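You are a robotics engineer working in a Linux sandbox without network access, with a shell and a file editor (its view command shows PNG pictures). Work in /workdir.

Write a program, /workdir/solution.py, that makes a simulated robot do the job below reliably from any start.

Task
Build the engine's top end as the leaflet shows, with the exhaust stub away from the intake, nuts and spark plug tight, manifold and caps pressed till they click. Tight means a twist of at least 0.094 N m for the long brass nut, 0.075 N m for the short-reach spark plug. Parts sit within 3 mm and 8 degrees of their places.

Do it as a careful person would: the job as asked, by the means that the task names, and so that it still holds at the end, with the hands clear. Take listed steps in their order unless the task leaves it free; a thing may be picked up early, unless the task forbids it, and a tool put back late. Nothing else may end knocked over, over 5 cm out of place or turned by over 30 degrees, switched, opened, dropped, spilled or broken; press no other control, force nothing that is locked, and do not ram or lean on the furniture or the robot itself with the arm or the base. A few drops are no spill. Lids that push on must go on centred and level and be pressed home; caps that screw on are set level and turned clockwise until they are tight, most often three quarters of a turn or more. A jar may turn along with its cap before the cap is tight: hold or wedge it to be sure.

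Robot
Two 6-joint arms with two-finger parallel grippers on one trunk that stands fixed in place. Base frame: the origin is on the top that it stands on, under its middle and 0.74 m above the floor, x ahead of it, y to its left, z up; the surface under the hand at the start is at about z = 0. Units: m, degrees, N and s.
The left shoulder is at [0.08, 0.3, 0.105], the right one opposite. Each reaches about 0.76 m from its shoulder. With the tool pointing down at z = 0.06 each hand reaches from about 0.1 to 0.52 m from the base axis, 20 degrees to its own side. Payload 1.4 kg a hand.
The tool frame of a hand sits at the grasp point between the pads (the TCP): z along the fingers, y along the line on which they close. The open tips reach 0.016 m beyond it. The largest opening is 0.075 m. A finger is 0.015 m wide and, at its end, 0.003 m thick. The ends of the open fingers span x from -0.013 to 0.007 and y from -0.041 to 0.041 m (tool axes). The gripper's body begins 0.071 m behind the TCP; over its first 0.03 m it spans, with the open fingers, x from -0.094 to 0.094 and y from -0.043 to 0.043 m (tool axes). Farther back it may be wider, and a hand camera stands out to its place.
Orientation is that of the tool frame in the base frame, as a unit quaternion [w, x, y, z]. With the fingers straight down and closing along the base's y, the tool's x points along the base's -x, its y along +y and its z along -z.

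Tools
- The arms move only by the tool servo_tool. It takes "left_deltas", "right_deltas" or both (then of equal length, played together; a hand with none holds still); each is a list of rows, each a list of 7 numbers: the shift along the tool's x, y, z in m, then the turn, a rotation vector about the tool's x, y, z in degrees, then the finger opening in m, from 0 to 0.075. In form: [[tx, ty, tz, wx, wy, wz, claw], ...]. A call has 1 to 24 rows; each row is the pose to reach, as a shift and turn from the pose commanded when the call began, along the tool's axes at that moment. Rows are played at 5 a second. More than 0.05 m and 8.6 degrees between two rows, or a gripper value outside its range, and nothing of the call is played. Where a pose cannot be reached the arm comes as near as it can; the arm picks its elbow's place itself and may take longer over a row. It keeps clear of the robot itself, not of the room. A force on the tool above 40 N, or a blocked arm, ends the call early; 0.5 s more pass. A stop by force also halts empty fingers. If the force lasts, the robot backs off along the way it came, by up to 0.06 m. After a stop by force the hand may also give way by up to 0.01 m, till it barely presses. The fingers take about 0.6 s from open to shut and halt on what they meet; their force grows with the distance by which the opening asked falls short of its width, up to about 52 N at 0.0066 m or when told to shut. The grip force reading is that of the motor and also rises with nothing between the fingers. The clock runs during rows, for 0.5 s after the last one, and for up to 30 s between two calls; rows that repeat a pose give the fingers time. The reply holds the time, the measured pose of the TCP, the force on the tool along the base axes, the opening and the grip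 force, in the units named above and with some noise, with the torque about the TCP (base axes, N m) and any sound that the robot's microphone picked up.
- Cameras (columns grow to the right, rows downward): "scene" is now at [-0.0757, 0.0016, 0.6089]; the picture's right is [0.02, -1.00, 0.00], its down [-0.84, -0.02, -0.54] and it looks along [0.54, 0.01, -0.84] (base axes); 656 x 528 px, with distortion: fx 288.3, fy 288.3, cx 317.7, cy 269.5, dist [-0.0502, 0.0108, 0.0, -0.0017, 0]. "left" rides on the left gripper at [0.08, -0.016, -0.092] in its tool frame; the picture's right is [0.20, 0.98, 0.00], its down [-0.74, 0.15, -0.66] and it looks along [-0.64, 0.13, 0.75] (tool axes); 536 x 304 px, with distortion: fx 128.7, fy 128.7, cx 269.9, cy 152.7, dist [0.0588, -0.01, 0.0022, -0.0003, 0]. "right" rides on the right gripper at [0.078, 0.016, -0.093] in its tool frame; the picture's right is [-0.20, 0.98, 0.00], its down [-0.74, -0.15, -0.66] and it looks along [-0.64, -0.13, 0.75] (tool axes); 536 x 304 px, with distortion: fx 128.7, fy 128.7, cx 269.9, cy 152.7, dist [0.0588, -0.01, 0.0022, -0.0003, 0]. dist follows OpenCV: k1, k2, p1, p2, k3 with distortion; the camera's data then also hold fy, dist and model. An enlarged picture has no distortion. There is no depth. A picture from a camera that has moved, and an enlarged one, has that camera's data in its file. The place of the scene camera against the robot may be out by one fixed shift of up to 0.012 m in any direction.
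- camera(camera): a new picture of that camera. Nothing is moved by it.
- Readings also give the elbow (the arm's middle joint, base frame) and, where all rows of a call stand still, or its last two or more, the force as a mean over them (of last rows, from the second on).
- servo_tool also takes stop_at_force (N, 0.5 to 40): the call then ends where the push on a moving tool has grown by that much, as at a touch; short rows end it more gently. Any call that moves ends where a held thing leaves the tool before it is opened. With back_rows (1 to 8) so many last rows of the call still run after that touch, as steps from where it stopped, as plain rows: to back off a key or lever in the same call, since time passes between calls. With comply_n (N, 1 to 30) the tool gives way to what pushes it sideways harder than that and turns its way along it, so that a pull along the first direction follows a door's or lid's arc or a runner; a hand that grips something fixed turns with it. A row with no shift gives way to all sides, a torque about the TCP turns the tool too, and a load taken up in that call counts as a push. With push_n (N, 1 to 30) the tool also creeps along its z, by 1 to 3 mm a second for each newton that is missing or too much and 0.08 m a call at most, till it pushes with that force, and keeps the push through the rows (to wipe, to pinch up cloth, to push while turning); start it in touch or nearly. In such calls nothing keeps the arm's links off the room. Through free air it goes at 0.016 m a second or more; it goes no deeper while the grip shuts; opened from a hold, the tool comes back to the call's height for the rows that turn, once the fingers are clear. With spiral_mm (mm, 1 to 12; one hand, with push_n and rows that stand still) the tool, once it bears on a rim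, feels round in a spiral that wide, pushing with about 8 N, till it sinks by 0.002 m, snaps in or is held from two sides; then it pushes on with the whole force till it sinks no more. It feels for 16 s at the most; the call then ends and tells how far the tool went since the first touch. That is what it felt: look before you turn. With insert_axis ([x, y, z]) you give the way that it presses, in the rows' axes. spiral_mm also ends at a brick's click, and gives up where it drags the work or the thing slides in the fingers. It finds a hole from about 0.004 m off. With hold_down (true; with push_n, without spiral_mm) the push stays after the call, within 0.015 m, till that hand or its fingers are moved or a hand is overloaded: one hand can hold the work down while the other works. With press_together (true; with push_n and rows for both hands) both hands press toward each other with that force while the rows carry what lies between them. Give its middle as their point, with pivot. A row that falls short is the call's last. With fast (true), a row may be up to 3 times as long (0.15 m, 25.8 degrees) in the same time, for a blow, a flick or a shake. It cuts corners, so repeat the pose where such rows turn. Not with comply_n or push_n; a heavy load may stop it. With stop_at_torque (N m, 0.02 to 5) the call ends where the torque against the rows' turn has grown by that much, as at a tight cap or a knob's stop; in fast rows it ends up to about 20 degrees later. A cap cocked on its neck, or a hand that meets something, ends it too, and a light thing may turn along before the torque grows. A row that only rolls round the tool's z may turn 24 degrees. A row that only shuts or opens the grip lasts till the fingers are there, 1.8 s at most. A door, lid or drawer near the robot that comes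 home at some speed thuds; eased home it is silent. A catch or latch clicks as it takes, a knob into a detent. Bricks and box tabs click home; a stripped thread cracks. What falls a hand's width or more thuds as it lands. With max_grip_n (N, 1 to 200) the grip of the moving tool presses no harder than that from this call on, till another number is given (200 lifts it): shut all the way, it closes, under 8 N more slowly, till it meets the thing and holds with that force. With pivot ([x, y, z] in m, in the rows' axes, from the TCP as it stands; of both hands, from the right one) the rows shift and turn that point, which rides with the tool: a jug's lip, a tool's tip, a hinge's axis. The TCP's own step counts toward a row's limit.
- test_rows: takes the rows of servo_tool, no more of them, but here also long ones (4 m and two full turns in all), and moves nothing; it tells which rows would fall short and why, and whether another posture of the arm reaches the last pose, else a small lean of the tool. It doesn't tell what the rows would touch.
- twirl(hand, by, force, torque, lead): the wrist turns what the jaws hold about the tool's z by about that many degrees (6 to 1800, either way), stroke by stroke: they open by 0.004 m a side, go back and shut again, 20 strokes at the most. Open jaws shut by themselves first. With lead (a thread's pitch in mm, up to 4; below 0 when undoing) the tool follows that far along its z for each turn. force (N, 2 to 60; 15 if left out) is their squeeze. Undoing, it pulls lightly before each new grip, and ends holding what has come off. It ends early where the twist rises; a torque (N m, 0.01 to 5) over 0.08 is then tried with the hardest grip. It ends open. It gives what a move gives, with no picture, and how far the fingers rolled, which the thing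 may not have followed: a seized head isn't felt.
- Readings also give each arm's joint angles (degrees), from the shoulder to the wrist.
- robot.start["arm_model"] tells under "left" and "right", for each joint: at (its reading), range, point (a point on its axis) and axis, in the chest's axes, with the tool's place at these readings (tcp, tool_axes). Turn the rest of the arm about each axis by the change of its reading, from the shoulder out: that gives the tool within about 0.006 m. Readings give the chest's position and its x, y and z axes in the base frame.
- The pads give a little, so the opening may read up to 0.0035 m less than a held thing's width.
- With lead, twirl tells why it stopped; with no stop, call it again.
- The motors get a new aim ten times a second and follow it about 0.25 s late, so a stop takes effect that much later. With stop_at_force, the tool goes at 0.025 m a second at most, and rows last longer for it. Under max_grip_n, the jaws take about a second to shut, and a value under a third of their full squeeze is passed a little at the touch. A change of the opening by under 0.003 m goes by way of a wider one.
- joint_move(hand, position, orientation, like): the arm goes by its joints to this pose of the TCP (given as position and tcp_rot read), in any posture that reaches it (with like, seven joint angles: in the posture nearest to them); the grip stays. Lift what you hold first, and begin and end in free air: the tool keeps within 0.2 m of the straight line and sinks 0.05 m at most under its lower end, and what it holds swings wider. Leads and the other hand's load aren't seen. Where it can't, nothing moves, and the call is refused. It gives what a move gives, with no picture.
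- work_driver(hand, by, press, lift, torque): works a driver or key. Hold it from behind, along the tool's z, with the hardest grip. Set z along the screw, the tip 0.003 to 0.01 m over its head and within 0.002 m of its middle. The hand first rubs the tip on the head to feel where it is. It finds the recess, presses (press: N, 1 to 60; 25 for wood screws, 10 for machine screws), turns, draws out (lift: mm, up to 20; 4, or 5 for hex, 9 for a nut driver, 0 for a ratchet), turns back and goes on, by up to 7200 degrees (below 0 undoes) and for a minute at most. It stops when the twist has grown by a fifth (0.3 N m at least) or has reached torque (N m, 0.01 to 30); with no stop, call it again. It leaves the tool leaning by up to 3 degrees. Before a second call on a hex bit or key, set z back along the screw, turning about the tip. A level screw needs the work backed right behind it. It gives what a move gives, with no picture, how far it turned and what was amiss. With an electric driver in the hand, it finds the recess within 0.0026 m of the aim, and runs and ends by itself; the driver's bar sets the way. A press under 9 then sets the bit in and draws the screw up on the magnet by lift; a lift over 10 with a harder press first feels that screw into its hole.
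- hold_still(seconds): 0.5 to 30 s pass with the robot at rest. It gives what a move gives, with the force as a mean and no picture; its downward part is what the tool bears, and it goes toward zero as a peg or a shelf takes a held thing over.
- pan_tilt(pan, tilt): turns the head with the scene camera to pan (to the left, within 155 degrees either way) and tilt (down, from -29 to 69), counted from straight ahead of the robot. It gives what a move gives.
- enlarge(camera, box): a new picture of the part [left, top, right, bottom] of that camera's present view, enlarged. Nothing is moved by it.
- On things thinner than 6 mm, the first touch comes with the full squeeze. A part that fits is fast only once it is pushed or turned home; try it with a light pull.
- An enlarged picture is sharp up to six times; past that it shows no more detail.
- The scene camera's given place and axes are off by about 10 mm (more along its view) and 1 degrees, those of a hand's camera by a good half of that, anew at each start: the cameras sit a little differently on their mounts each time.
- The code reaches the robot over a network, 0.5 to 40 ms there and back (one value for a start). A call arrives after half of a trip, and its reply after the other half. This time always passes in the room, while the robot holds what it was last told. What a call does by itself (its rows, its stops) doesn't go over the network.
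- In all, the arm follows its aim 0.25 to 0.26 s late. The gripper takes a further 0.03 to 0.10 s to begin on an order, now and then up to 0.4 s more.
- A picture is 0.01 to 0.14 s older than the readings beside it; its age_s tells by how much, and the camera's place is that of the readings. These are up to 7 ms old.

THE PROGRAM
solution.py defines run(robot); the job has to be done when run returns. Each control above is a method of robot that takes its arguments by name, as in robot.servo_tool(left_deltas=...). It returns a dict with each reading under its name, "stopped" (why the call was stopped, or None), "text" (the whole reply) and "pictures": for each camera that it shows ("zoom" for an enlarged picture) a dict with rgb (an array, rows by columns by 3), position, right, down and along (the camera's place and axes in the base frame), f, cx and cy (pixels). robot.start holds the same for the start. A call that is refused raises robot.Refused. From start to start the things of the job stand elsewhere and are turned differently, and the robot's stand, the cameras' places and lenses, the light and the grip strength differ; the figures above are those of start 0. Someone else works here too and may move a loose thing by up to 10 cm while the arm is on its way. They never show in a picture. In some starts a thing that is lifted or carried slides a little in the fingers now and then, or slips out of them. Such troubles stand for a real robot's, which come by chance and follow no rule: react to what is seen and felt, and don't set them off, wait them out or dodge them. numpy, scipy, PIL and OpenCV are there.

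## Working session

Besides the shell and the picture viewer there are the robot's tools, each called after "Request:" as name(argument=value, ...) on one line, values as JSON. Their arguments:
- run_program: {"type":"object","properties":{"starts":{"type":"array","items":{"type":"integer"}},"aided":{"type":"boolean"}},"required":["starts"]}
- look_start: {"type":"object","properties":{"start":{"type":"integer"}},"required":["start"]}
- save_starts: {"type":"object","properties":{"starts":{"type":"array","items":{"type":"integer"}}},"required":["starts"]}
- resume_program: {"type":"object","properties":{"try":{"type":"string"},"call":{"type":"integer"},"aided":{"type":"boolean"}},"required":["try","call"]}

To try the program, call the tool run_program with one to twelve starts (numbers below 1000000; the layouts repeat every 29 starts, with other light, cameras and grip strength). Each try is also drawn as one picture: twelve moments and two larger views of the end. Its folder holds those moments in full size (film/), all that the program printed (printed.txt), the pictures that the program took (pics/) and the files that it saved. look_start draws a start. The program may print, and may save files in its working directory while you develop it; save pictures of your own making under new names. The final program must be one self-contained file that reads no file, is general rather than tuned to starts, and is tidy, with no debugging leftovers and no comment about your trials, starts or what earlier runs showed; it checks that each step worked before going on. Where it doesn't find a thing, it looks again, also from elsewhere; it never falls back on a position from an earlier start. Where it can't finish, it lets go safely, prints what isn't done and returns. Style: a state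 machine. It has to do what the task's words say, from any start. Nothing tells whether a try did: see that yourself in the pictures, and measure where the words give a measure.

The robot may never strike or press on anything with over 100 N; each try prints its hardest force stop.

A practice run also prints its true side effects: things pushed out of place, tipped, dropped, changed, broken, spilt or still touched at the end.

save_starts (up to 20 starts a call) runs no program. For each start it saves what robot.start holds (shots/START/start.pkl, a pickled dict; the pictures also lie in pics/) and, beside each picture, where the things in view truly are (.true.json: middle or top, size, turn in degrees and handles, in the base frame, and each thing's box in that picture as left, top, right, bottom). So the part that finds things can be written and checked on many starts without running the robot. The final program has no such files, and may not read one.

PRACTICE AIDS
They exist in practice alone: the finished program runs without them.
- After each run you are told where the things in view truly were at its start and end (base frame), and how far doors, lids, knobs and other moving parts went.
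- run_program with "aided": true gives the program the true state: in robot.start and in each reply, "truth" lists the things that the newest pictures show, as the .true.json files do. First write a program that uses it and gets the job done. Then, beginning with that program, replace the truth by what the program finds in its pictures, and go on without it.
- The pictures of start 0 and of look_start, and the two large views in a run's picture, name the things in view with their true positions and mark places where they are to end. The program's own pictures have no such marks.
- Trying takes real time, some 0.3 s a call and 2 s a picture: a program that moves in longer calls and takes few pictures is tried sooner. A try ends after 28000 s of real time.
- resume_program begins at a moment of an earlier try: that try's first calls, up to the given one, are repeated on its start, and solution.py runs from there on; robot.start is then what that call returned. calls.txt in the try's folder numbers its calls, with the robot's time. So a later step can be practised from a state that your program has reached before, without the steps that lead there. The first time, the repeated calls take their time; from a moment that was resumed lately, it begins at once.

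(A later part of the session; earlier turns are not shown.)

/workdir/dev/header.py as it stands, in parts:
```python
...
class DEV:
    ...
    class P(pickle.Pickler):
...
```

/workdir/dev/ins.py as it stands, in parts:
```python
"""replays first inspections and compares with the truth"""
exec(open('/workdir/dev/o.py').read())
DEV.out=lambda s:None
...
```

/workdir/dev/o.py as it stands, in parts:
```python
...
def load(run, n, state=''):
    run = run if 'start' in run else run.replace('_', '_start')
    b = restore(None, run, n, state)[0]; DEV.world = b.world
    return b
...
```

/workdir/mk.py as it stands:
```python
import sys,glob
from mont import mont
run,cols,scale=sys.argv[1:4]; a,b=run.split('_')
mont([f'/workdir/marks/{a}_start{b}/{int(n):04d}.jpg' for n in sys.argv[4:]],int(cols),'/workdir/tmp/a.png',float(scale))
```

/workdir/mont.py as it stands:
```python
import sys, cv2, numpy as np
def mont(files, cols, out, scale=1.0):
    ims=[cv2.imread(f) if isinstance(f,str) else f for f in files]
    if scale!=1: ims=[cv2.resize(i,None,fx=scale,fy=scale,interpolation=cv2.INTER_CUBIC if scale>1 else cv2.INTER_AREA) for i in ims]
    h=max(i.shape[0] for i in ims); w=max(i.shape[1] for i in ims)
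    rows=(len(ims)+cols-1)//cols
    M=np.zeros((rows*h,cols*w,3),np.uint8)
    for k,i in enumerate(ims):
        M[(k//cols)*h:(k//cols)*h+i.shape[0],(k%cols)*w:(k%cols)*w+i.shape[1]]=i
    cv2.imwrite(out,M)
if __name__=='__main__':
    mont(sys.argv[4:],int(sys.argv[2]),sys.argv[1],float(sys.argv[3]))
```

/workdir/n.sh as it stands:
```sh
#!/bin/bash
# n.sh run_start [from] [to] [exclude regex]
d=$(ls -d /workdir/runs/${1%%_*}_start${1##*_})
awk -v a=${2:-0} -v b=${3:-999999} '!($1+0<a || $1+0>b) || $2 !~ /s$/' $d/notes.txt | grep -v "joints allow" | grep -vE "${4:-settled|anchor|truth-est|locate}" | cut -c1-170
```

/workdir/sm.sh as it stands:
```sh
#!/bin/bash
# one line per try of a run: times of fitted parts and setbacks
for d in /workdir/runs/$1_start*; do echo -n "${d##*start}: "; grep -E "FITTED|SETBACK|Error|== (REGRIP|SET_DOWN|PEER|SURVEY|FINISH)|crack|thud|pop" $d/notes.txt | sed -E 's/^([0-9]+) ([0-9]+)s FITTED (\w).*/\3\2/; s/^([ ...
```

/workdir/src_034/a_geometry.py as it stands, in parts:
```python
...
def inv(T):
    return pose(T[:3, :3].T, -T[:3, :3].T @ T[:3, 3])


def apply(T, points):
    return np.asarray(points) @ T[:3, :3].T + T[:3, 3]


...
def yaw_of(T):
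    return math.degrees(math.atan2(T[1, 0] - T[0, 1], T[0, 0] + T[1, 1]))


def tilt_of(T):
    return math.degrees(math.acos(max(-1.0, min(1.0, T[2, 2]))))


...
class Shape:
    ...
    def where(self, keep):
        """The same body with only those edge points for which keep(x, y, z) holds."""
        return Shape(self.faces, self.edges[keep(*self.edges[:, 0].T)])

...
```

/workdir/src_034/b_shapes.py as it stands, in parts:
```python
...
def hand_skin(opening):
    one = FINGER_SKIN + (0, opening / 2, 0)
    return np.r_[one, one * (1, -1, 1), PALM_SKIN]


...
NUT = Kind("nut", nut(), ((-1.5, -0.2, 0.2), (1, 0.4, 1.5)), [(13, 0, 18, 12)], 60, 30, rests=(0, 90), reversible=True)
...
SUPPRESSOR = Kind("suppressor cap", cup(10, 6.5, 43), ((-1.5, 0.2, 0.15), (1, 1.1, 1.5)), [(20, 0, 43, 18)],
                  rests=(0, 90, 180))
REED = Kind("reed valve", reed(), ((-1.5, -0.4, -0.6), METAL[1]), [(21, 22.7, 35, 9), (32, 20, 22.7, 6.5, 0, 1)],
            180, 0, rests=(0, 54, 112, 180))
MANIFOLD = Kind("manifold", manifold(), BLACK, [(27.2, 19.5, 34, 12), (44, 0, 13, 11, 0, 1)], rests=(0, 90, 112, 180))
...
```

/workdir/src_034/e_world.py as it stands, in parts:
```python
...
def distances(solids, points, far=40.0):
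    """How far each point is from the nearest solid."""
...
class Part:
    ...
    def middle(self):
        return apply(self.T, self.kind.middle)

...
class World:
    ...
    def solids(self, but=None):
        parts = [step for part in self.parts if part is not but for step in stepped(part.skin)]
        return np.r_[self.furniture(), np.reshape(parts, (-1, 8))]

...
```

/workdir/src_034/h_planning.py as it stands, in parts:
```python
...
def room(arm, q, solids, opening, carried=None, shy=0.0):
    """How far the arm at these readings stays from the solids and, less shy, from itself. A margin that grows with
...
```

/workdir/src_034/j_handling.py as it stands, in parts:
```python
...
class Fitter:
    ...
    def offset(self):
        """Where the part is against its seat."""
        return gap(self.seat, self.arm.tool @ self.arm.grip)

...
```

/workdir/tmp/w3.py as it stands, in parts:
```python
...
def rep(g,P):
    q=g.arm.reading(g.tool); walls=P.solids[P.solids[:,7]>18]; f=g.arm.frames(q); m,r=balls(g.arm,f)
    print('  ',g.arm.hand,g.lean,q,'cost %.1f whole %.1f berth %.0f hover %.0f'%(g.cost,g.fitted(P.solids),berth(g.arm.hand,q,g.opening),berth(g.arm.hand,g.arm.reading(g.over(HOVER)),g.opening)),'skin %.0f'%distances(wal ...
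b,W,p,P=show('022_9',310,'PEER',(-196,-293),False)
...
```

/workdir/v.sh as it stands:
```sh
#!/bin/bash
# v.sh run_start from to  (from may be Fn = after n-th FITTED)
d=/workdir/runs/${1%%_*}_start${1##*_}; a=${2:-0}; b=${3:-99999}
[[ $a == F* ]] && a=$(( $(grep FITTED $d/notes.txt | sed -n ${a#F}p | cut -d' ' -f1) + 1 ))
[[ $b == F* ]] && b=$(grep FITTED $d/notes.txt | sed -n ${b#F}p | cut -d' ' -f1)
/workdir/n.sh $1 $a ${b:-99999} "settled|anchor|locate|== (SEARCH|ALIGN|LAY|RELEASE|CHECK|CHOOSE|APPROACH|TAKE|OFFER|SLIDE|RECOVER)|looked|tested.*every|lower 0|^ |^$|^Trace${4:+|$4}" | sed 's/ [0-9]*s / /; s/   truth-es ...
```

```bash
cd /workdir && ./sm.sh 034; grep -n "SETBACK" runs/034_start78/notes.txt | cut -c1-150 | head -30
```

```text
29: d141 d181 b225 c275 h310 h354 w401 w435 w506 w558 n713 n842 n972 [540 part isn't where it was seen] <541 SURVEY> <577 SET_DOWN> n1213 s1309 s1346 r1394 m1431 r1458 <807 FINISH> wall 3005 cpu 288
37: d152 d192 b243 <179 SET_DOWN> c344 h374 <259 SET_DOWN> h441 w501 w560 w643 [403 stopped in row 1 (left hand): the ] [408 part isn't where it was seen] <408 SURVEY> [479 part isn't where it was seen] <479 SURVEY> w1342 n1472 n1602 <822 REGRIP> n1768 n1899 s2002 s2037 r2074 m2113 r2159 <1136 FINISH> wall 4122 cpu 516
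40: d170 d247 b295 c328 h366 h398 w443 w489 w550 w637 n767 n897 n1028 [557 a finger landed on something] [564 a finger landed on something] <578 SET_DOWN> n1274 s1369 s1410 r1455 m1487 r1519 <816 FINISH> wall 2887 cpu 339
42: d144 d183 b234 c267 h291 h328 w387 w432 w470 w538 n670 n804 n931 <517 SET_DOWN> n1090 s1188 s1227 r1256 m1286 r1322 <743 FINISH> wall 2619 cpu 268
47: d106 d146 b200 c234 h258 h293 w339 w426 w512 w594 n723 n857 n983 n1107 <586 SET_DOWN> s1266 s1300 r1469 m1511 r1548 <844 FINISH> wall 3415 cpu 308
61: d196 d239 b288 [184 part isn't where it was seen] <184 SURVEY> <216 SET_DOWN> <236 SET_DOWN> [248 part isn't where it was seen] <248 SURVEY> [270 a pose is out of reach] [272 a pose is out of reach] [274 a pose is out of reach] c452 h482 [331 a finger landed on something] h527 w588 w646 w691 w771 n905 n1045 n1183 <640 SET_DOWN> n1350 [722 part doesn't show in the fingers] [725 part doesn't show in the fingers] [728 part doesn't show in the fingers] <728 SET_DOWN> s1489 s1532 r1570 m1608 r1650 <925 FINISH> wall 3127 cpu 356
78: d133 d184 [152 a pose is out of reach] b229 <168 SET_DOWN> c301 [216 stopped in row 8 (left hand): the ] <217 SURVEY> <251 PEER> [270 part doesn't show in the fingers] [273 part doesn't show in the fingers] [276 part doesn't show in the fingers] <276 SET_DOWN> [283 stopped in row 6 (left hand): the ] <285 SURVEY> h458 h489 w548 [383 part isn't where it was seen] <383 SURVEY> w696 w788 [483 fingers missed the part] [488 part isn't where it was seen] <488 SURVEY> w926 n1052 n1204 n1345 n1518 s1627 s1674 r1725 [946 part isn't on the engine] <946 SURVEY> [1004 part isn't where it was seen] <1004 SURVEY> <1176 FINISH> wall 4352 cpu 675
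83: d228 d268 b306 <199 SET_DOWN> c365 h408 h433 w484 w538 w592 [372 part isn't where it was seen] <372 SURVEY> w676 n818 n975 <564 REGRIP> n1125 <614 SET_DOWN> n1283 s1395 s1436 r1477 m1508 r1539 <860 FINISH> wall 2999 cpu 321
167:152 226s SETBACK a pose is out of reach
239:216 316s SETBACK stopped in row 8 (left hand): the held thing left the tool; the commanded pose is now the measured one
298:270 405s SETBACK the part doesn't show in the fingers
305:273 405s SETBACK the part doesn't show in the fingers
312:276 405s SETBACK the part doesn't show in the fingers
318:283 415s SETBACK stopped in row 6 (left hand): the held thing left the tool; the commanded pose is now the measured one
432:383 586s SETBACK the part isn't where it was seen
549:483 834s SETBACK the fingers missed the part
558:488 847s SETBACK the part isn't where it was seen
1057:946 1798s SETBACK the part isn't on the engine
1125:1004 1925s SETBACK the part isn't where it was seen
```

```bash
cd /workdir && ./n.sh 034_78 895 1012 "anchor|settled|looked|SEARCH" | cut -c1-200 | head -90
```

```text
900 1736s closed 27.30 [-0.08 0.51 -1.32 0.05 -0.00 -0.59]
902 1738s == OFFER manifold
902 1738s placing 0.42 60.00 2 (0, 0)
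907 1741s inspect 0.64 [0.62 0.00 0.56] [-0.09 0.12 -0.45 -0.33 -0.12 0.04]
907 1741s placing 0.41 60.00 2 (0, 0)
907 1741s == ALIGN manifold
910 1744s == ENTER manifold
911 1746s peck [0.82 -2.23 16.9 -0.54 0.03 -0.66] sunk 3.36
912 1751s stir [-2.32 -3.78 10.9 -1.62 1.08 -0.89] sunk 9.36
913 1752s == OFFER manifold
913 1752s placing 0.41 60.00 2 (0, 0)
916 1752s inspect 0.66 [0.62 0.00 0.59] [0.09 -0.01 -0.13 -0.12 -0.11 -0.05]
916 1752s placing 0.41 60.00 2 (0, 0)
916 1752s == ALIGN manifold
918 1754s == ENTER manifold
919 1756s peck [-0.55 -0.62 16.5 -0.59 0.24 -0.74] sunk 3.84
919 1756s == SLIDE manifold
920 1757s lower 0 [0.42 0.55 10.4 0.23 -0.54 -0.77]
921 1758s lower 0 [0.21 0.76 10.4 0.29 -0.48 -0.75]
922 1763s lower 1 [-3.77 -1.53 9.92 -0.86 0.46 -0.49]
923 1764s == OFFER manifold
923 1764s placing 0.41 60.00 2 (0, 0)
926 1764s inspect 0.65 [0.62 0.00 0.58] [-0.11 -0.05 0.16 0.15 -0.00 -0.04]
926 1764s placing 0.41 60.00 2 (0, 0)
926 1764s == ALIGN manifold
929 1767s == ENTER manifold
930 1768s peck [0.51 0.02 15.1 -0.32 -0.15 -0.85] sunk 5.15
930 1768s == SLIDE manifold
931 1770s lower 0 [2.08 1.69 9.78 0.63 -0.71 -0.90]
932 1770s lower 0 [2.02 1.63 9.48 0.63 -0.71 -0.90]
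933 1776s lower 1 [1.02 1.04 10.1 0.13 0.02 -0.64]
934 1781s lower 2 [1.36 1.00 9.91 0.05 -0.08 -0.49]
935 1786s lower 3 [0.40 -0.55 9.01 -0.04 0.18 -0.59]
936 1792s lower 4 [2.41 0.83 9.69 -0.02 0.01 -0.62]
936 1792s == RELEASE manifold
936 1792s released [2.41 0.83 9.69 -0.02 0.01 -0.62]
938 1794s == CHECK manifold
941 1794s check manifold 0.27 [0.32 0.00 0.22] [0.10 0.31 -1.06 0.42 0.05 -0.93] home 0.27
946 1798s check manifold 0.25 [0.27 0.00 0.23] [0.10 0.38 16.1 -2.07 0.79 0.27] home 0.25
946 1798s SETBACK the part isn't on the engine
946 1798s == RECOVER manifold
946 1798s == SURVEY manifold
992 1890s found manifold 0.42 [2.14 205.2 30.4] -136.98 96.81
994 1896s refind manifold 0.24 [22.5 -32.5 -9.21] z 1.89 tilt 109.39 unrest 7.11
994 1896s found manifold 0.43 [2.14 205.2 30.4] -136.98 96.81
996 1903s found manifold 0.43 [2.14 205.2 30.4] -136.98 96.81
999 1913s found manifold 0.43 [2.14 205.2 30.4] -136.98 96.81
999 1913s found manifold 0.43 [2.14 205.2 30.4] -136.98 96.81
999 1913s == CHOOSE manifold
999 1913s plan 5.19 left 50 spare 14 shallow 0 slide 0 lift -11.3 bite 5.3 tips 9.0 False [2.14 205.2 30.4] None
999 1913s == APPROACH manifold
1002 1922s refind manifold 0.11 [-2.41 -2.05 1.41] z 10.87 tilt 99.31 unrest 1.86
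1004 1925s refind manifold 0.11 [0.43 1.41 0.96] z 10.22 tilt 97.69 unrest 3.51
1004 1925s SETBACK the part isn't where it was seen
1004 1925s == RECOVER manifold
1004 1925s == SURVEY manifold
```

```bash
cd /workdir && ./v.sh 034_78 925 946 | cut -c1-200
```

```text
926 inspect 0.65 [0.62 0.00 0.58] [-0.11 -0.05 0.16 0.15 -0.00 -0.04]
926 placing 0.41 60.00 2 (0, 0)
929 == ENTER manifold
930 peck [0.51 0.02 15.1 -0.32 -0.15 -0.85] sunk 5.15
933 lower 1 [1.02 1.04 10.1 0.13 0.02 -0.64]
934 lower 2 [1.36 1.00 9.91 0.05 -0.08 -0.49]
935 lower 3 [0.40 -0.55 9.01 -0.04 0.18 -0.59]
936 lower 4 [2.41 0.83 9.69 -0.02 0.01 -0.62]
936 released [2.41 0.83 9.69 -0.02 0.01 -0.62]
941 check manifold 0.27 [0.32 0.00 0.22] [0.10 0.31 -1.06 0.42 0.05 -0.93] home 0.27
946 check manifold 0.25 [0.27 0.00 0.23] [0.10 0.38 16.1 -2.07 0.79 0.27] home 0.25
946 SETBACK the part isn't on the engine
946 == SURVEY manifold
```

```bash
cd /workdir && ls runs/034_start78/ | head; python3 mk.py 034_78 3 0.55 924 925 926 939 940 941 && ./n.sh 034_78 870 942 "settled|placing|==" | grep -E "anchor|check|FITTED|peck|lower" | cut -c1-170 | head -40
```

```text
calls.txt
film
film.png
log.txt
notes.txt
pics
printed.txt
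solution.py
873 1696s anchor 0.65 449 [-0.41 -0.04 0.43 0.04 0.01 0.07] surprise 1.78
874 1696s anchor 0.64 358 [0.04 0.01 0.03 -0.00 0.00 -0.00] surprise 0.55
876 1699s anchor 0.64 284 [0.01 -0.17 0.05 -0.00 0.01 -0.00] surprise 0.60
878 1699s anchor 0.63 376 [0.06 0.10 -0.09 -0.12 -0.03 -0.00] surprise 3.15
882 1704s peck [0.95 0.29 17.4 -0.32 0.01 -0.50] sunk 2.64
884 1710s lower 0 [0.61 0.47 6.57 -0.10 -0.08 -0.64]
885 1711s lower 0 [0.27 0.62 6.28 -0.04 -0.00 -0.83]
886 1716s lower 2 [0.63 -0.37 6.53 -0.34 0.20 -0.65]
887 1722s lower 4 [-0.69 -0.76 6.13 -0.64 0.71 -0.80]
890 1725s anchor 0.64 350 [0.04 0.01 0.03 -0.00 0.00 -0.00] surprise 0.40
892 1725s anchor 0.63 392 [0.16 -0.47 -0.16 -0.08 0.02 -0.12] surprise 1.68
892 1725s check reed valve 0.60 [0.60 0.00 0.62] [0.52 0.02 0.34 0.23 -0.67 -0.12] home 0.60
892 1725s FITTED reed valve
894 1729s anchor 0.74 368 [-0.28 0.01 0.25 -0.00 -0.07 0.11] surprise 1.78
904 1741s anchor 0.64 331 [-0.45 0.22 0.08 0.03 0.07 0.11] surprise 1.85
905 1741s anchor 0.64 326 [0.02 0.00 0.02 -0.00 0.00 -0.00] surprise 0.34
907 1741s anchor 0.64 290 [0.16 0.08 -0.15 -0.06 -0.03 0.04] surprise 1.74
911 1746s peck [0.82 -2.23 16.9 -0.54 0.03 -0.66] sunk 3.36
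914 1752s anchor 0.63 322 [0.06 0.01 0.03 0.00 0.00 0.00] surprise 1.03
916 1752s anchor 0.62 300 [0.22 -0.55 0.05 -0.00 0.00 -0.11] surprise 1.99
919 1756s peck [-0.55 -0.62 16.5 -0.59 0.24 -0.74] sunk 3.84
920 1757s lower 0 [0.42 0.55 10.4 0.23 -0.54 -0.77]
921 1758s lower 0 [0.21 0.76 10.4 0.29 -0.48 -0.75]
922 1763s lower 1 [-3.77 -1.53 9.92 -0.86 0.46 -0.49]
924 1764s anchor 0.64 322 [0.04 0.01 0.02 0.00 0.00 0.00] surprise 0.89
926 1764s anchor 0.64 299 [0.03 -0.28 -0.03 -0.01 0.03 0.02] surprise 1.04
930 1768s peck [0.51 0.02 15.1 -0.32 -0.15 -0.85] sunk 5.15
931 1770s lower 0 [2.08 1.69 9.78 0.63 -0.71 -0.90]
932 1770s lower 0 [2.02 1.63 9.48 0.63 -0.71 -0.90]
933 1776s lower 1 [1.02 1.04 10.1 0.13 0.02 -0.64]
934 1781s lower 2 [1.36 1.00 9.91 0.05 -0.08 -0.49]
935 1786s lower 3 [0.40 -0.55 9.01 -0.04 0.18 -0.59]
936 1792s lower 4 [2.41 0.83 9.69 -0.02 0.01 -0.62]
939 1794s anchor 0.66 275 [0.01 -0.00 0.02 -0.00 0.00 -0.00] surprise 0.58
941 1794s anchor 0.64 276 [0.30 -0.57 0.08 -0.06 -0.03 -0.09] surprise 1.75
941 1794s check manifold 0.27 [0.32 0.00 0.22] [0.10 0.31 -1.06 0.42 0.05 -0.93] home 0.27
```

View /workdir/tmp/a.png

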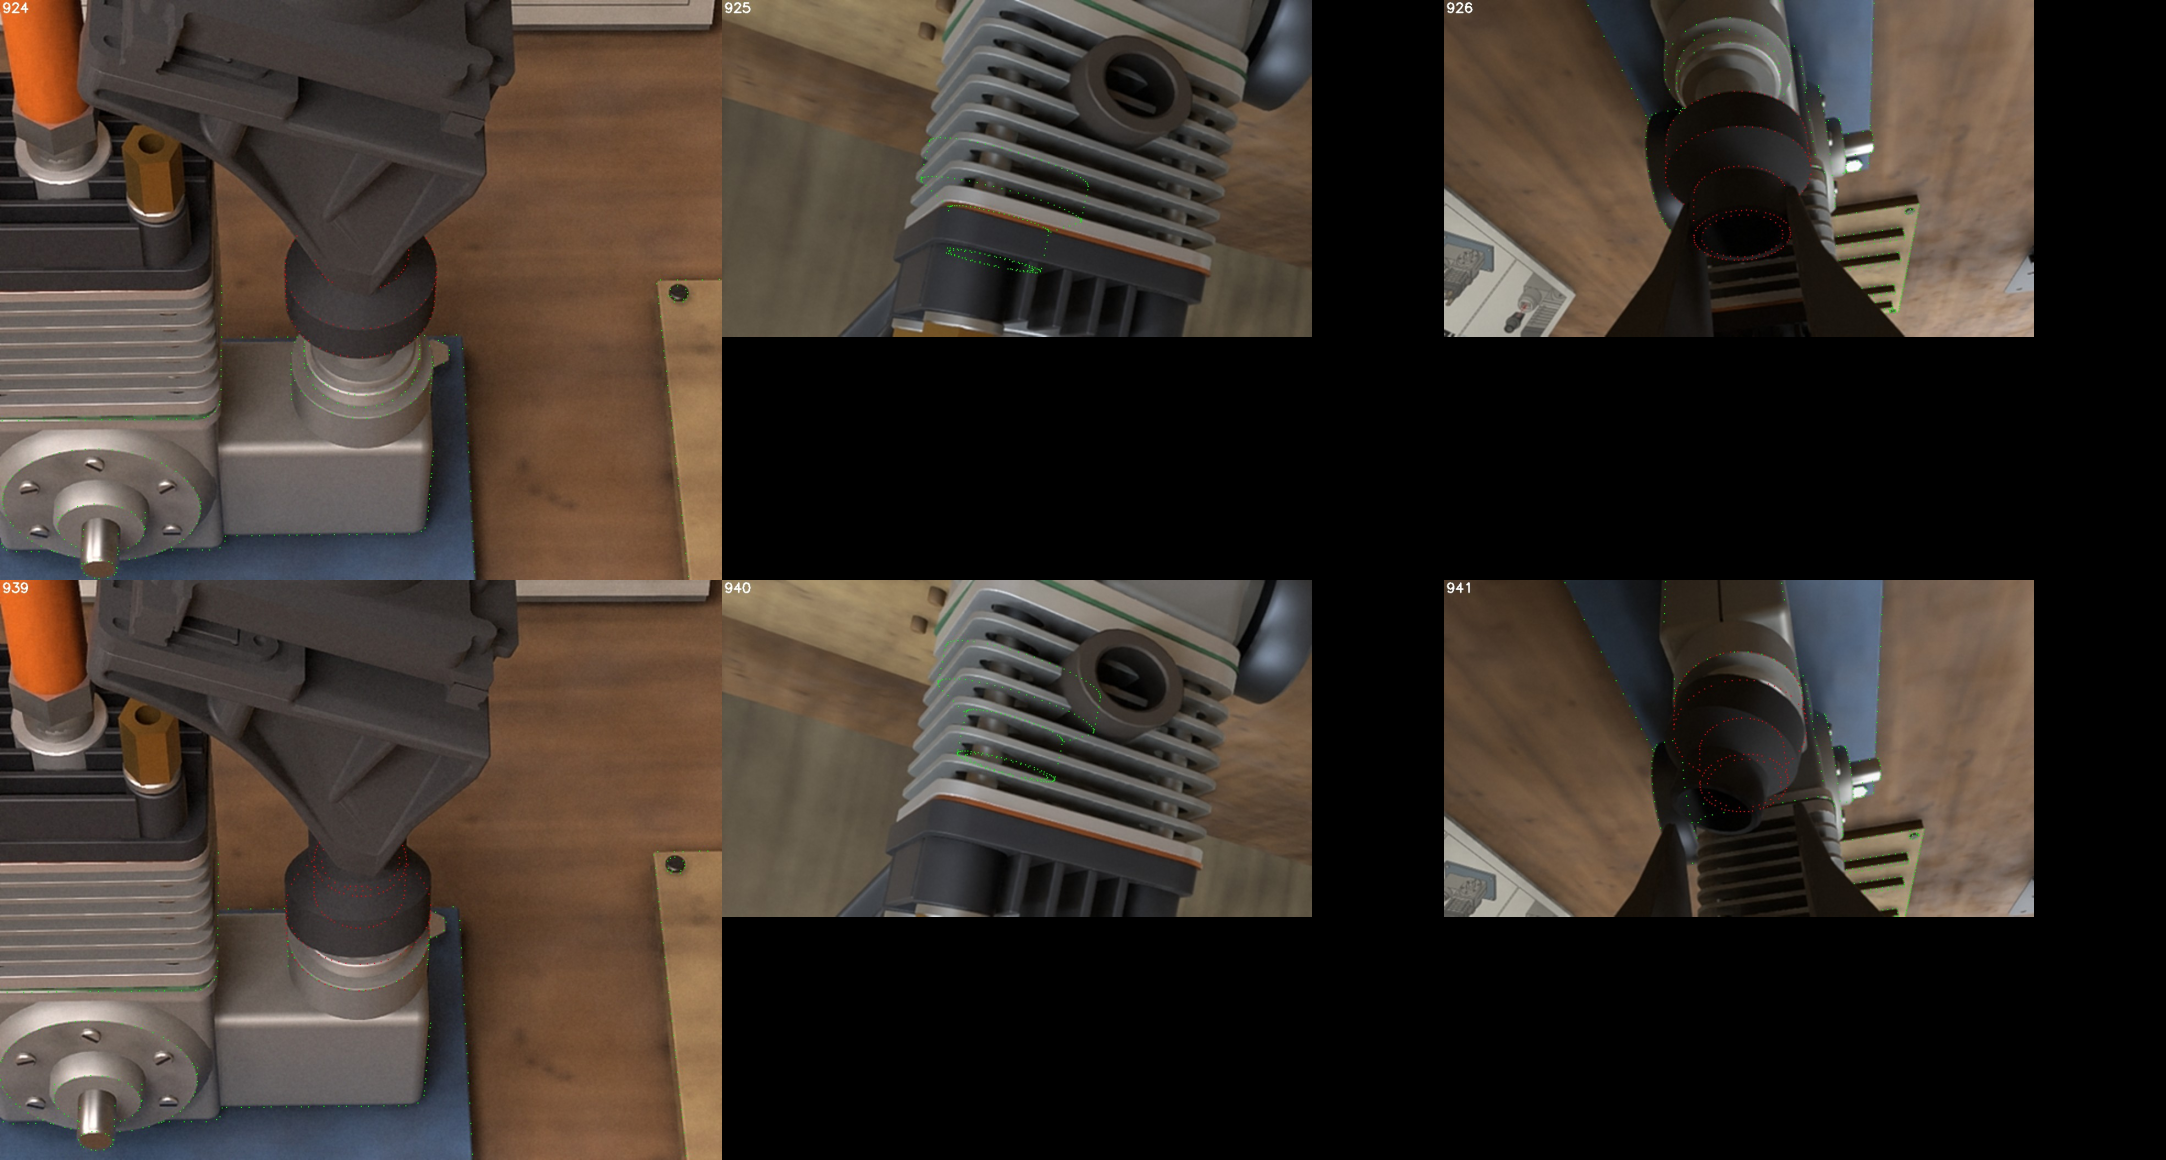

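```bash
cd /workdir && for r in runs/03[34]_*; do echo -n "$(basename $r): "; awk '/== CHOOSE reed/{f=1} f&&/ (peck|stir|lower [0-9]|released)/{gsub(/[\[\]]/,""); i=($3=="lower")?5:4; printf "%s%s(%.1f,%.1f,%.1f|%.1f) ", substr($3,1,1), ($3=="lower"?$4:""), $i,$(i+1),$(i+2),$(i+5)} f&&/FITTED/{printf "[%s] ",$4} /FITTED manifold/{f=0}' $r/notes.txt; echo; done | cut -c1-520
```

```text
033_start28: p(0.1,-0.3,18.1|0.0) s(-1.8,-1.6,15.3|0.0) l0(-0.1,0.1,5.7|0.0) l0(-0.3,0.8,2.0|-0.2) l0(-0.2,0.8,2.1|-0.2) l2(-0.2,-0.0,3.0|-0.2) l4(-0.0,-0.6,1.6|0.2) r(-0.0,-0.6,1.6|0.2) [reed] p(-0.8,-0.7,15.3|-0.3) l0(-1.1,-0.4,1.9|-0.3) r(-1.1,-0.4,1.9|-0.3) [manifold] 
033_start32: p(0.7,2.2,17.3|0.1) s(-1.4,-1.1,8.4|0.5) l0(1.1,-1.2,0.7|0.0) r(1.1,-1.2,0.7|0.0) [reed] p(-0.8,0.1,16.0|-0.0) l0(-1.0,0.1,4.2|0.0) l0(-1.0,0.1,3.7|0.0) l2(-0.4,1.3,-1.1|0.0) r(-0.4,1.3,-1.1|0.0) [manifold] 
033_start49: 
033_start50: p(-0.2,-0.5,15.7|-0.1) l0(-1.4,-0.5,3.2|-0.1) l0(-1.7,-0.7,0.5|-0.1) r(-1.7,-0.7,0.5|-0.1) [reed] p(-1.0,-0.1,13.9|0.0) l0(-0.3,0.0,1.2|0.0) r(-0.3,0.0,1.2|0.0) [manifold] 
033_start52: p(0.3,0.2,16.5|-0.0) s(-0.9,-1.3,10.0|0.3) l0(0.8,0.7,0.1|0.1) r(0.8,0.7,0.1|0.1) [reed] p(-0.9,-0.0,15.8|0.0) l0(-0.5,-0.2,3.7|0.0) l0(-0.3,0.1,3.4|0.1) r(-0.3,0.1,3.4|0.1) [manifold] 
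033_start54: 
033_start55: p(-0.5,0.8,18.2|0.0) s(-2.3,-2.3,11.5|0.2) l0(0.5,-1.1,1.0|-0.0) r(0.5,-1.1,1.0|-0.0) [reed] p(0.1,-0.2,18.4|-0.3) s(-1.2,-3.3,11.5|-0.4) l0(-0.4,-2.4,10.3|-0.3) l1(-1.1,-1.3,6.0|0.1) l0(-0.3,0.1,2.0|0.2) r(-0.3,0.1,2.0|0.2) [manifold] 
033_start56: p(-1.4,0.1,15.0|0.1) l0(-0.8,-0.5,2.1|-0.0) l0(-0.6,-0.3,-0.1|-0.0) r(-0.6,-0.3,-0.1|-0.0) [reed] p(-0.4,-0.1,15.7|-0.1) l0(-0.1,0.0,3.3|-0.1) r(-0.1,0.0,3.3|-0.1) [manifold] 
034_start29: p(0.8,1.7,20.2|-0.1) s(-4.0,-3.7,16.2|-0.2) p(0.8,0.2,18.0|-0.2) s(-2.9,-2.7,11.2|0.1) l0(-1.2,-0.8,-0.3|0.0) r(-1.2,-0.8,-0.3|0.0) [reed] p(0.9,0.2,17.6|-0.1) s(0.4,0.2,9.9|0.3) l0(0.3,0.5,1.4|0.1) r(0.3,0.5,1.4|0.1) [manifold] 
034_start37: p(-0.4,0.6,16.5|-0.5) s(-2.8,-0.8,11.7|0.1) l0(-0.3,1.0,0.8|-0.1) r(-0.3,1.0,0.8|-0.1) [reed] p(-0.5,-1.1,16.3|-0.4) l0(-0.2,-0.8,4.8|-0.4) l0(-0.3,-0.1,4.0|-0.4) l2(-0.5,-0.8,1.4|-0.1) r(-0.5,-0.8,1.4|-0.1) [manifold] 
034_start40: p(-0.1,-0.9,15.0|-0.2) l0(-1.1,-0.1,6.0|-0.1) l0(-1.1,0.2,6.0|-0.1) l2(-0.2,-1.3,2.3|0.8) l0(-0.4,-0.2,1.8|0.9) l2(-0.9,-0.2,-0.1|1.3) r(-0.9,-0.2,-0.1|1.3) [reed] p(0.6,-0.2,14.6|0.0) l0(0.1,-0.1,0.8|-0.0) r(0.1,-0.1,0.8|-0.0) [manifold] 
034_start42: p(0.2,-0.0,14.8|0.1) l0(0.1,0.3,5.3|0.0) l0(-0.0,0.7,3.2|0.1) l2(-1.3,0.8,0.5|0.0) r(-1.3,0.8,0.5|0.0) [reed] p(-0.8,-0.4,15.6|-0.3) l0(-0.1,-0.0,2.5|-0.3) r(-0.1,-0.0,2.5|-0.3) [manifold] 
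034_start47: p(0.4,-0.6,18.0|-0.1) s(-1.3,-1.0,13.3|-0.1) l0(2.9,1.1,11.6|-0.3) l1(0.6,-0.6,12.7|-0.1) l2(0.8,0.4,12.7|-0.0) l3(0.5,0.8,13.0|0.2) l4(3.5,0.3,13.6|-0.0) p(-1.0,0.0,15.4|0.1) l0(0.2,0.7,10.1|-0.1) l0(1.0,1.3,9.3|-0.2) l1(0.3,-0.1,10.5|-0.2) l2(0.8,-0.0,11.3|-0.4) l3(0.7,-0.0,10.7|0.3) l4(0.7,0.7,10.6|-0.1) p(0.7,-0.3,17.4|0.0) s(-1.2,-0.7,12.2|0.6) l0(1.4,1.1,8.9|-0.0) l0(1.6,1.1,9.1|-0.1) l1(0.9,-0.4,9.6|-0.2) l2(1.0,-0.3,10.1|-0.0) l3(1.6,-0.2,9.8|-0.2) l4(1.5,0.3,10.1|-0.3) p(-0.8,-0.4,14.3|0.2) l0
034_start61: p(-0.4,0.7,16.8|0.0) s(-1.1,-0.3,6.5|0.5) l0(1.0,-0.6,0.1|-0.2) r(1.0,-0.6,0.1|-0.2) [reed] p(0.3,0.7,15.5|0.2) l0(-0.4,0.4,1.3|0.2) r(-0.4,0.4,1.3|0.2) [manifold] 
034_start78: p(0.9,0.3,17.4|-0.5) s(-0.9,-1.3,11.6|-0.7) l0(0.6,0.5,6.6|-0.6) l0(0.3,0.6,6.3|-0.8) l2(0.6,-0.4,6.5|-0.7) l4(-0.7,-0.8,6.1|-0.8) r(-0.7,-0.8,6.1|-0.8) [reed] p(0.8,-2.2,16.9|-0.7) s(-2.3,-3.8,10.9|-0.9) p(-0.6,-0.6,16.5|-0.7) l0(0.4,0.6,10.4|-0.8) l0(0.2,0.8,10.4|-0.8) l1(-3.8,-1.5,9.9|-0.5) p(0.5,0.0,15.1|-0.8) l0(2.1,1.7,9.8|-0.9) l0(2.0,1.6,9.5|-0.9) l1(1.0,1.0,10.1|-0.6) l2(1.4,1.0,9.9|-0.5) l3(0.4,-0.6,9.0|-0.6) l4(2.4,0.8,9.7|-0.6) r(2.4,0.8,9.7|-0.6) 
034_start83: p(1.1,-1.0,16.8|0.1) s(-1.5,-0.2,8.3|0.1) l0(0.4,0.7,-0.0|0.0) r(0.4,0.7,-0.0|0.0) [reed] p(0.1,2.0,15.4|-0.1) l0(-0.4,0.8,1.4|-0.1) r(-0.4,0.8,1.4|-0.1) [manifold] 
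```

```bash
cd /workdir && cat > tmp/t.py <<'EOF'
exec(open('/workdir/dev/o.py').read())
import glob
for d in sorted(glob.glob('marks/03[34]_*')):
    run=d.split('/')[1].replace('start','')
    for f in sorted(glob.glob(d+'/*_RELEASE.pkl'))[-4:]:
        n=int(f.split('/')[-1][:4]); b=load(run,n,'RELEASE')
        if b.part.kind in (MANIFOLD,REED):
            a=b.arm; T=a.tool; S=b.world.solids()
            sk=hand_skin(a.opening); P=apply(T,sk); dd=distances(S,P); k=np.where(sk[:,2]<-15,dd,99).argmin()
            print(run,b.part.kind.name[:4],a.hand[0],'yaw %.0f tilt %.0f'%(yaw_of(T),180-tilt_of(T)),'off',np.round(b.fitter.offset[:3],1),'rel',b.fitter.placing.release,'room %.1f'%room(a,a.q,S,a.opening),'near %.1f'%dd[k],np.round(sk[k]),np.round(P[k]))
EOF
python3 tmp/t.py; sed -n '/^TIP/,/^class Kind/p' src/b_shapes.py | head -70
```

```text
033_28 reed r yaw 93 tilt 30 off [-0.  -0.6  1.6] rel 0 room 5.2 near 15.9 [-88.  24. -61.] [-20. -42. 200.]
033_28 mani r yaw -83 tilt 0 off [-1.  -0.4  1.9] rel 2 room 4.4 near 13.1 [  5.  37. -49.] [ 21. -51. 164.]
033_32 reed r yaw -4 tilt 61 off [ 1.1 -1.2  0.7] rel 0 room 0.3 near 3.4 [-70.  44. -61.] [-26. -34. 189.]
033_32 mani l yaw -61 tilt 9 off [-0.4  1.3 -1.1] rel 2 room 4.3 near 10.5 [  5.  37. -53.] [ 24. -48. 166.]
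033_50 reed r yaw 93 tilt 31 off [-1.7 -0.7  0.5] rel 0 room 4.6 near 15.7 [-88. -24. -61.] [ 20. -43. 200.]
033_50 mani r yaw 35 tilt 0 off [-0.3  0.   1.2] rel 2 room 3.9 near 8.1 [  4.  44. -61.] [ 18. -42. 176.]
033_52 reed r yaw 56 tilt 31 off [0.7 0.7 0.1] rel 0 room 3.9 near 7.0 [-70.  44. -61.] [-23. -38. 192.]
033_52 mani l yaw -32 tilt 5 off [-0.3  0.1  3.4] rel 2 room 5.9 near 9.4 [  4.  44. -69.] [ 22. -43. 186.]
033_55 reed r yaw 39 tilt 36 off [ 0.5 -1.1  1. ] rel 0 room 3.6 near 6.7 [-70.  44. -61.] [-17. -39. 191.]
033_55 mani r yaw 76 tilt 29 off [-0.3  0.1  2. ] rel 2 room 3.9 near 12.2 [-66.  32. -49.] [-23. -45. 190.]
033_56 reed r yaw 54 tilt 31 off [-0.6 -0.3 -0.1] rel 0 room 0.8 near 3.9 [-70.  44. -61.] [-21. -37. 189.]
033_56 mani r yaw 113 tilt 0 off [-0.1  0.   3.3] rel 2 room 5.0 near 8.4 [  4.  44. -69.] [ 20. -42. 184.]
034_29 reed r yaw 81 tilt 31 off [-1.2 -0.8 -0.3] rel 0 room 3.7 near 13.9 [-88.  24. -61.] [-19. -41. 199.]
034_29 mani r yaw 128 tilt 0 off [0.3 0.5 1.4] rel 2 room 2.5 near 7.9 [  4.  44. -61.] [ 18. -41. 174.]
034_37 reed r yaw 76 tilt 31 off [-0.3  1.   0.8] rel 0 room 6.7 near 12.9 [-58.  31. -42.] [-25. -50. 169.]
034_37 mani r yaw 89 tilt 0 off [-0.5 -0.8  1.4] rel 2 room 3.3 near 8.2 [  4.  44. -69.] [ 18. -42. 182.]
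034_40 reed r yaw 111 tilt 32 off [-0.9 -0.2 -0.1] rel 0 room 3.6 near 12.1 [-88. -34. -61.] [ 24. -36. 199.]
034_40 mani r yaw 175 tilt 0 off [ 0.1 -0.1  0.8] rel 2 room 3.8 near 12.5 [  4.  44. -61.] [ 28. -47. 175.]
034_42 reed r yaw 63 tilt 32 off [-1.3  0.7  0.5] rel 0 room 5.3 near 9.3 [-58.  30. -42.] [-19. -47. 168.]
034_42 mani r yaw -56 tilt 0 off [-0.1 -0.   2.5] rel 2 room 4.9 near 8.3 [  4.  44. -61.] [ 18. -42. 177.]
034_47 reed r yaw 88 tilt 24 off [-0.3  0.1  5.5] rel 0 room 2.7 near 5.5 [-66.  33. -49.] [-17. -39. 182.]
034_47 mani r yaw -73 tilt 0 off [ 0.4 -0.4  3.2] rel 2 room 5.7 near 9.1 [  4.  44. -61.] [ 19. -43. 179.]
034_61 reed r yaw 0 tilt 59 off [ 1.  -0.6  0.1] rel 0 room 2.2 near 5.3 [-42.  44. -61.] [-33. -39. 165.]
034_61 mani l yaw -65 tilt 9 off [-0.4  0.4  1.3] rel 2 room 4.1 near 10.9 [  5.  37. -53.] [ 24. -49. 166.]
034_78 reed r yaw 66 tilt 26 off [-0.7 -0.8  6.1] rel 0 room 0.4 near 3.1 [-66.  33. -49.] [-16. -36. 180.]
034_78 mani r yaw 88 tilt 20 off [2.4 0.8 9.7] rel 2 room 4.0 near 6.6 [-66.  22. -49.] [-20. -39. 190.]
034_83 reed r yaw 22 tilt 33 off [ 0.4  0.7 -0. ] rel 0 room 4.1 near 7.5 [-51.  44. -69.] [-14. -40. 188.]
034_83 mani r yaw -50 tilt 5 off [-0.4  0.8  1.4] rel 2 room 3.8 near 8.6 [  5.  37. -53.] [ 18. -47. 166.]
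TIP = 17.0
TOE = np.array([(x, y, TIP) for x in (-6.5, -3, 0, 3, 6) for y in (0, 3)])
FINGER_SKIN = np.r_[TOE, [p for p in FINGER.dots(3.0) if 2 < p[2] < 15], [p for p in FINGER.dots(6.0) if p[2] <= 2]]
PALM = block(92, 88, -92, -61, step=100).at(-42)
PALM_SKIN = PALM.dots(10.0)
WRIST = PALM + prism(circle(40, -205, 8), -92, 200).at(-44) + block(80, 30, -112, -88, step=100).at(35)
LENS = block(40, 40, -28, -2, step=100)
LIMB = lathe([(0, -45), (45, -45), (45, 300), (0, 300)], 8, 400)
PEDESTAL = prism(circle(50, 0, 8), 140, 400)
POLE = loft([circle(20, 100, 8), circle(20, 550, 8) - (68, 0, 0)], 500) + prism(circle(52, 0, 8), 50, 400)


def fingers(opening):
    one = FINGER.at(0, opening / 2)
    return one + one.moved(np.diag([1.0, -1, 1, 1]))


def toes(opening):
    one = TOE + (0, opening / 2, 0)
    return np.r_[one, one * (1, -1, 1)]


def hand_skin(opening):
    one = FINGER_SKIN + (0, opening / 2, 0)
    return np.r_[one, one * (1, -1, 1), PALM_SKIN]


# ---------------------------------------------------------------- the parts

Hold = collections.namedtuple("Hold", "width bottom top depth aside price", defaults=[0.0, 0.0])
Hold.__doc__ = """A band round a part for the pads, how deep the tips go past its top, how far beside the axis, and
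how much less it is liked than the part's first hold."""


class Kind:
```

```bash
cd /workdir && sed -n '/^def finger/,/^TIP/p;/^FINGER =/,/^TIP/p' src/b_shapes.py | head -30; cat > tmp/t.py <<'EOF'
exec(open('/workdir/dev/o.py').read())
import glob
for d in sorted(glob.glob('marks/03[0234]_*')+glob.glob('marks/024_*')):
    run=d.split('/')[1].replace('start','')
    for f in sorted(glob.glob(d+'/*_RELEASE.pkl'))[-4:]:
        n=int(f.split('/')[-1][:4])
        try: b=load(run,n,'RELEASE')
        except Exception as e: continue
        if b.part.kind in (MANIFOLD,REED):
            a=b.arm; T=a.tool
            if not (20<yaw_of(T)<150 and 180-tilt_of(T)<40): continue
            out=[]
            for p in b.world.parts:
                if p.kind is NUT and p.middle[1]<0 or p.kind is SUPPRESSOR:
                    P=apply(inv(T),p.skin); k=(P[:,0]-P[:,2]).argmax(); out.append(np.round(P[k]).astype(int))
            print(run,b.part.kind.name[:4],'yaw %.0f tilt %.0f'%(yaw_of(T),180-tilt_of(T)),'above %.1f'%(b.fitter.offset[2]-b.fitter.placing.release),'open %.0f'%a.opening,*out)
EOF
python3 tmp/t.py; cat dev/o.py
```

```text
def finger():
    """One finger in the tool's frame, with its pad on y = 0."""
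    sections = ((-60, 8.0, -70.5, 4.4, 23.6, 2.6), (-49.0, 8.0, -65.5, 3.4, 23.6, 2.6), (-11.5, 5.3, -30.0, 0.8, 7.6, -0.5),
                (3.6, 5.5, -16.8, 0.0, 5.0, 0), (12.0, 5.5, -8.8, 0, 3.4, 0), (16, 5.5, -5.4, 0, 3.1, 0))
    rings = [np.array([(front - bevel, back, z), (rear, back, z), (rear, pad, z), (front, pad, z)])
             for z, front, rear, pad, back, bevel in sections]
    return loft(rings + [np.broadcast_to(rings[-1].mean(0), (4, 3))], 2).where(lambda x, y, z: z > -50)


FINGER = finger()
FINGER = finger()
TIP = 17.0
TIP = 17.0
def fingers(opening):
    one = FINGER.at(0, opening / 2)
    return one + one.moved(np.diag([1.0, -1, 1, 1]))


def toes(opening):
    one = TOE + (0, opening / 2, 0)
    return np.r_[one, one * (1, -1, 1)]


def hand_skin(opening):
    one = FINGER_SKIN + (0, opening / 2, 0)
    return np.r_[one, one * (1, -1, 1), PALM_SKIN]


# ---------------------------------------------------------------- the parts

024_12 reed yaw 71 tilt 29 above -0.0 open 19 [-91   3 -47] [-77  40 -54] [-122   34  -74]
024_14 reed yaw 56 tilt 31 above 0.4 open 20 [-93   7 -43] [-77  42 -54] [-123   37  -72]
024_15 reed yaw 65 tilt 32 above 1.5 open 20 [-93   2 -41] [-81  39 -50] [-126   25  -68]
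024_5 mani yaw 90 tilt 20 above 4.0 open 28 [-71 -17 -44] [-72  25 -43] [-106    0  -73]
024_6 reed yaw 49 tilt 32 above -0.5 open 21 [-90  16 -43] [-71  48 -56] [-117   44  -74]
024_7 reed yaw 61 tilt 30 above -0.9 open 20 [-91  11 -44] [-73  46 -54] [-118   44  -73]
024_7 mani yaw 90 tilt 19 above 7.1 open 27 [-72 -18 -44] [-72  22 -44] [-107    0  -74]
024_7 mani yaw 89 tilt 20 above -2.2 open 27 [-77 -18 -46] [-77  22 -46] [-112   -1  -75]
030_1 reed yaw 91 tilt 32 above 7.6 open 21 [-86 -25 -40] [-87  15 -39] [-127   -2  -61]
030_16 reed yaw 93 tilt 26 above 6.6 open 20 [-81 -20 -47] [-79  24 -47] [-118    4  -73]
030_16 mani yaw 31 tilt 0 above 0.8 open 28 [ 31  49 -70] [ 61  24 -70] [  67   57 -109]
030_17 mani yaw 91 tilt 20 above 5.9 open 27 [-72 -18 -44] [-72  22 -44] [-108    1  -74]
030_18 reed yaw 74 tilt 25 above 12.6 open 19 [-81   0 -40] [-71  39 -45] [-112   24  -69]
030_19 reed yaw 65 tilt 30 above 0.6 open 20 [-90   6 -45] [-74  44 -54] [-120   39  -74]
030_4 reed yaw 21 tilt 39 above 1.2 open 20 [-81  43 -42] [-52  58 -66] [-96  78 -81]
032_22 mani yaw 90 tilt 20 above 4.4 open 28 [-72 -19 -44] [-73  23 -44] [-108    0  -74]
033_28 reed yaw 93 tilt 30 above 1.6 open 21 [-91 -18 -45] [-89  22 -45] [-130    7  -67]
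033_50 reed yaw 93 tilt 31 above 0.5 open 21 [-89 -27 -45] [-92  13 -44] [-131   -8  -66]
033_50 mani yaw 35 tilt 0 above -0.8 open 27 [ 17  56 -72] [ 52  36 -72] [  50   71 -112]
033_52 reed yaw 56 tilt 31 above 0.1 open 20 [-90  12 -43] [-70  47 -54] [-117   46  -72]
033_55 reed yaw 39 tilt 36 above 1.0 open 21 [-91  32 -40] [-67  59 -58] [-114   61  -73]
033_55 mani yaw 76 tilt 29 above 0.0 open 27 [-83  -5 -36] [-74  34 -41] [-118   23  -61]
033_56 reed yaw 54 tilt 31 above -0.1 open 20 [-91  19 -46] [-70  49 -58] [-116   51  -77]
033_56 mani yaw 113 tilt 0 above 1.3 open 28 [ 19  56 -71] [ 53  41 -71] [  51   69 -112]
034_29 reed yaw 81 tilt 31 above -0.3 open 20 [-94 -15 -44] [-89  25 -47] [-131   11  -68]
034_29 mani yaw 128 tilt 0 above -0.6 open 28 [ 17  56 -74] [ 52  37 -74] [  49   73 -114]
034_37 reed yaw 76 tilt 31 above 0.8 open 20 [-91 -12 -43] [-83  27 -48] [-126   17  -68]
034_37 mani yaw 89 tilt 0 above -0.6 open 28 [ 17  56 -73] [ 52  36 -73] [  51   72 -113]
034_40 reed yaw 111 tilt 32 above -0.1 open 20 [-85 -37 -49] [-94   1 -42] [-129  -21  -68]
034_42 reed yaw 63 tilt 32 above 0.5 open 19 [-92   6 -42] [-78  42 -52] [-124   34  -70]
034_47 reed yaw 88 tilt 24 above 5.5 open 19 [-83  -3 -49] [-72  36 -51] [-113   30  -77]
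034_78 reed yaw 66 tilt 26 above 6.1 open 19 [-83   4 -48] [-68  42 -56] [-112   32  -79]
034_78 mani yaw 88 tilt 20 above 7.7 open 27 [-70 -15 -43] [-71  26 -44] [-105    4  -73]
034_83 reed yaw 22 tilt 33 above -0.0 open 19 [-76  41 -52] [-44  62 -72] [-87  77 -92]
"""offline: load the built sources and a saved state"""
import sys, glob, os
os.chdir('/workdir')
src = open('dev/header.py').read() + ''.join(open(f).read() for f in sorted(glob.glob('src/*.py')))
exec(compile(src, 'all', 'exec'), globals())
DEV.out = print; Part.suspect = False; View.explained = None; World.unseen = np.zeros((0, 3))
import json
from PIL import Image
def pic(run, n):
    f = glob.glob('/workdir/runs/%s/pics/%03d_*.png' % (run, n))[0]
    d = json.load(open(f[:-3] + 'json')); d['rgb'] = np.array(Image.open(f).convert('RGB')); v = View(d); v.number = n
    return v
def load(run, n, state=''):
    run = run if 'start' in run else run.replace('_', '_start')
    b = restore(None, run, n, state)[0]; DEV.world = b.world
    return b
np.set_printoptions(precision=1, suppress=True, linewidth=160)
def looks(run):
    """yields (state, n, builder after, views) for every survey or search step"""
    run = run if 'start' in run else run.replace('_', '_start')
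    fs = sorted(glob.glob('marks/%s/*.pkl' % run), key=lambda f: (int(os.path.basename(f)[:4]), os.path.getmtime(f)))
    st = [(int(os.path.basename(f)[:4]), os.path.basename(f)[5:-4]) for f in fs]
    calls = {int(l.split()[0]): l.split()[-1] for l in open('runs/%s/calls.txt' % run)}
    pics = sorted(int(os.path.basename(f).split('_')[0]) for f in glob.glob('runs/%s/pics/*zoom.png' % run))
    num = dict(zip([n for n in calls if calls[n] == 'enlarge'], pics))
    for (n, s), (m, t) in zip(st, st[1:]):
        ns = [k for k in range(n + 1, m + 1) if k in num]
        if s in ('SURVEY', 'SEARCH') and ns:
            b = load(run, m, t); vs = [pic(run, num[k]) for k in ns]
            if s == 'SURVEY':
                vs = [v for v in vs if v.width > 600]
                for v in vs: v.T = b.rig.head_pose(); v.near = b.rig.stands() + [x for a in b.rig.arms for x in a.bodies()]
            else:
                a = min(b.rig.arms, key=lambda a: norm((b.world.base @ vs[0].read - a.camera_pose())[:3, 3]))
                for v in vs: v.T = a.camera_pose(); v.wood = b.rig.lenses[a.hand].wood; v.near = b.rig.stands() + a.other.bodies() + [x for x in a.bodies() if x[0] not in (WRIST, LENS)]
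            yield s, m, b, vs
def draw(v, items, k=1.0):
    im = cv2.resize(v.rgb[:, :, ::-1], None, fx=k, fy=k)
    for shape, T, c in items:
        for u, w in v.project(apply(T, outline(shape, T, v.eye, most=400)[0])) * k:
            if 0 <= u < im.shape[1] and 0 <= w < im.shape[0]: im[int(w), int(u)] = c
    return im
def tile(ims, cols, f='tmp/a.png'):
    h, w = max(i.shape[0] for i in ims), max(i.shape[1] for i in ims); rows = -(-len(ims) // cols); o = np.zeros((h * rows, w * cols, 3), np.uint8)
    for k, i in enumerate(ims): o[k // cols * h:, k % cols * w:][:i.shape[0], :i.shape[1]] = i
    cv2.imwrite(f, o)
def last_views(run, n, state, k):
    """the builder saved at call n and its last k pictures"""
    run = run if 'start' in run else run.replace('_', '_start')
    calls = {int(l.split()[0]): l.split()[-1] for l in open('runs/%s/calls.txt' % run)}
    pics = sorted(int(os.path.basename(f).split('_')[0]) for f in glob.glob('runs/%s/pics/*zoom.png' % run))
    num = dict(zip([m for m in calls if calls[m] == 'enlarge'][::-1], pics[::-1]))
    b = load(run, n, state); vs = [pic(run, num[m]) for m in sorted(m for m in num if m <= n)[-k:]]
    for v in vs:
        if v.width > 600: v.T = b.rig.head_pose(); v.near = b.rig.stands() + [x for a in b.rig.arms for x in a.bodies()]
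        else:
            a = min(b.rig.arms, key=lambda a: norm((b.world.base @ v.read - a.camera_pose())[:3, 3]))
            v.T = a.camera_pose(); v.wood = b.rig.lenses[a.hand].wood; v.near = b.rig.stands() + a.other.bodies() + [x for x in a.bodies() if x[0] not in (WRIST, LENS)]
    return b, vs
```

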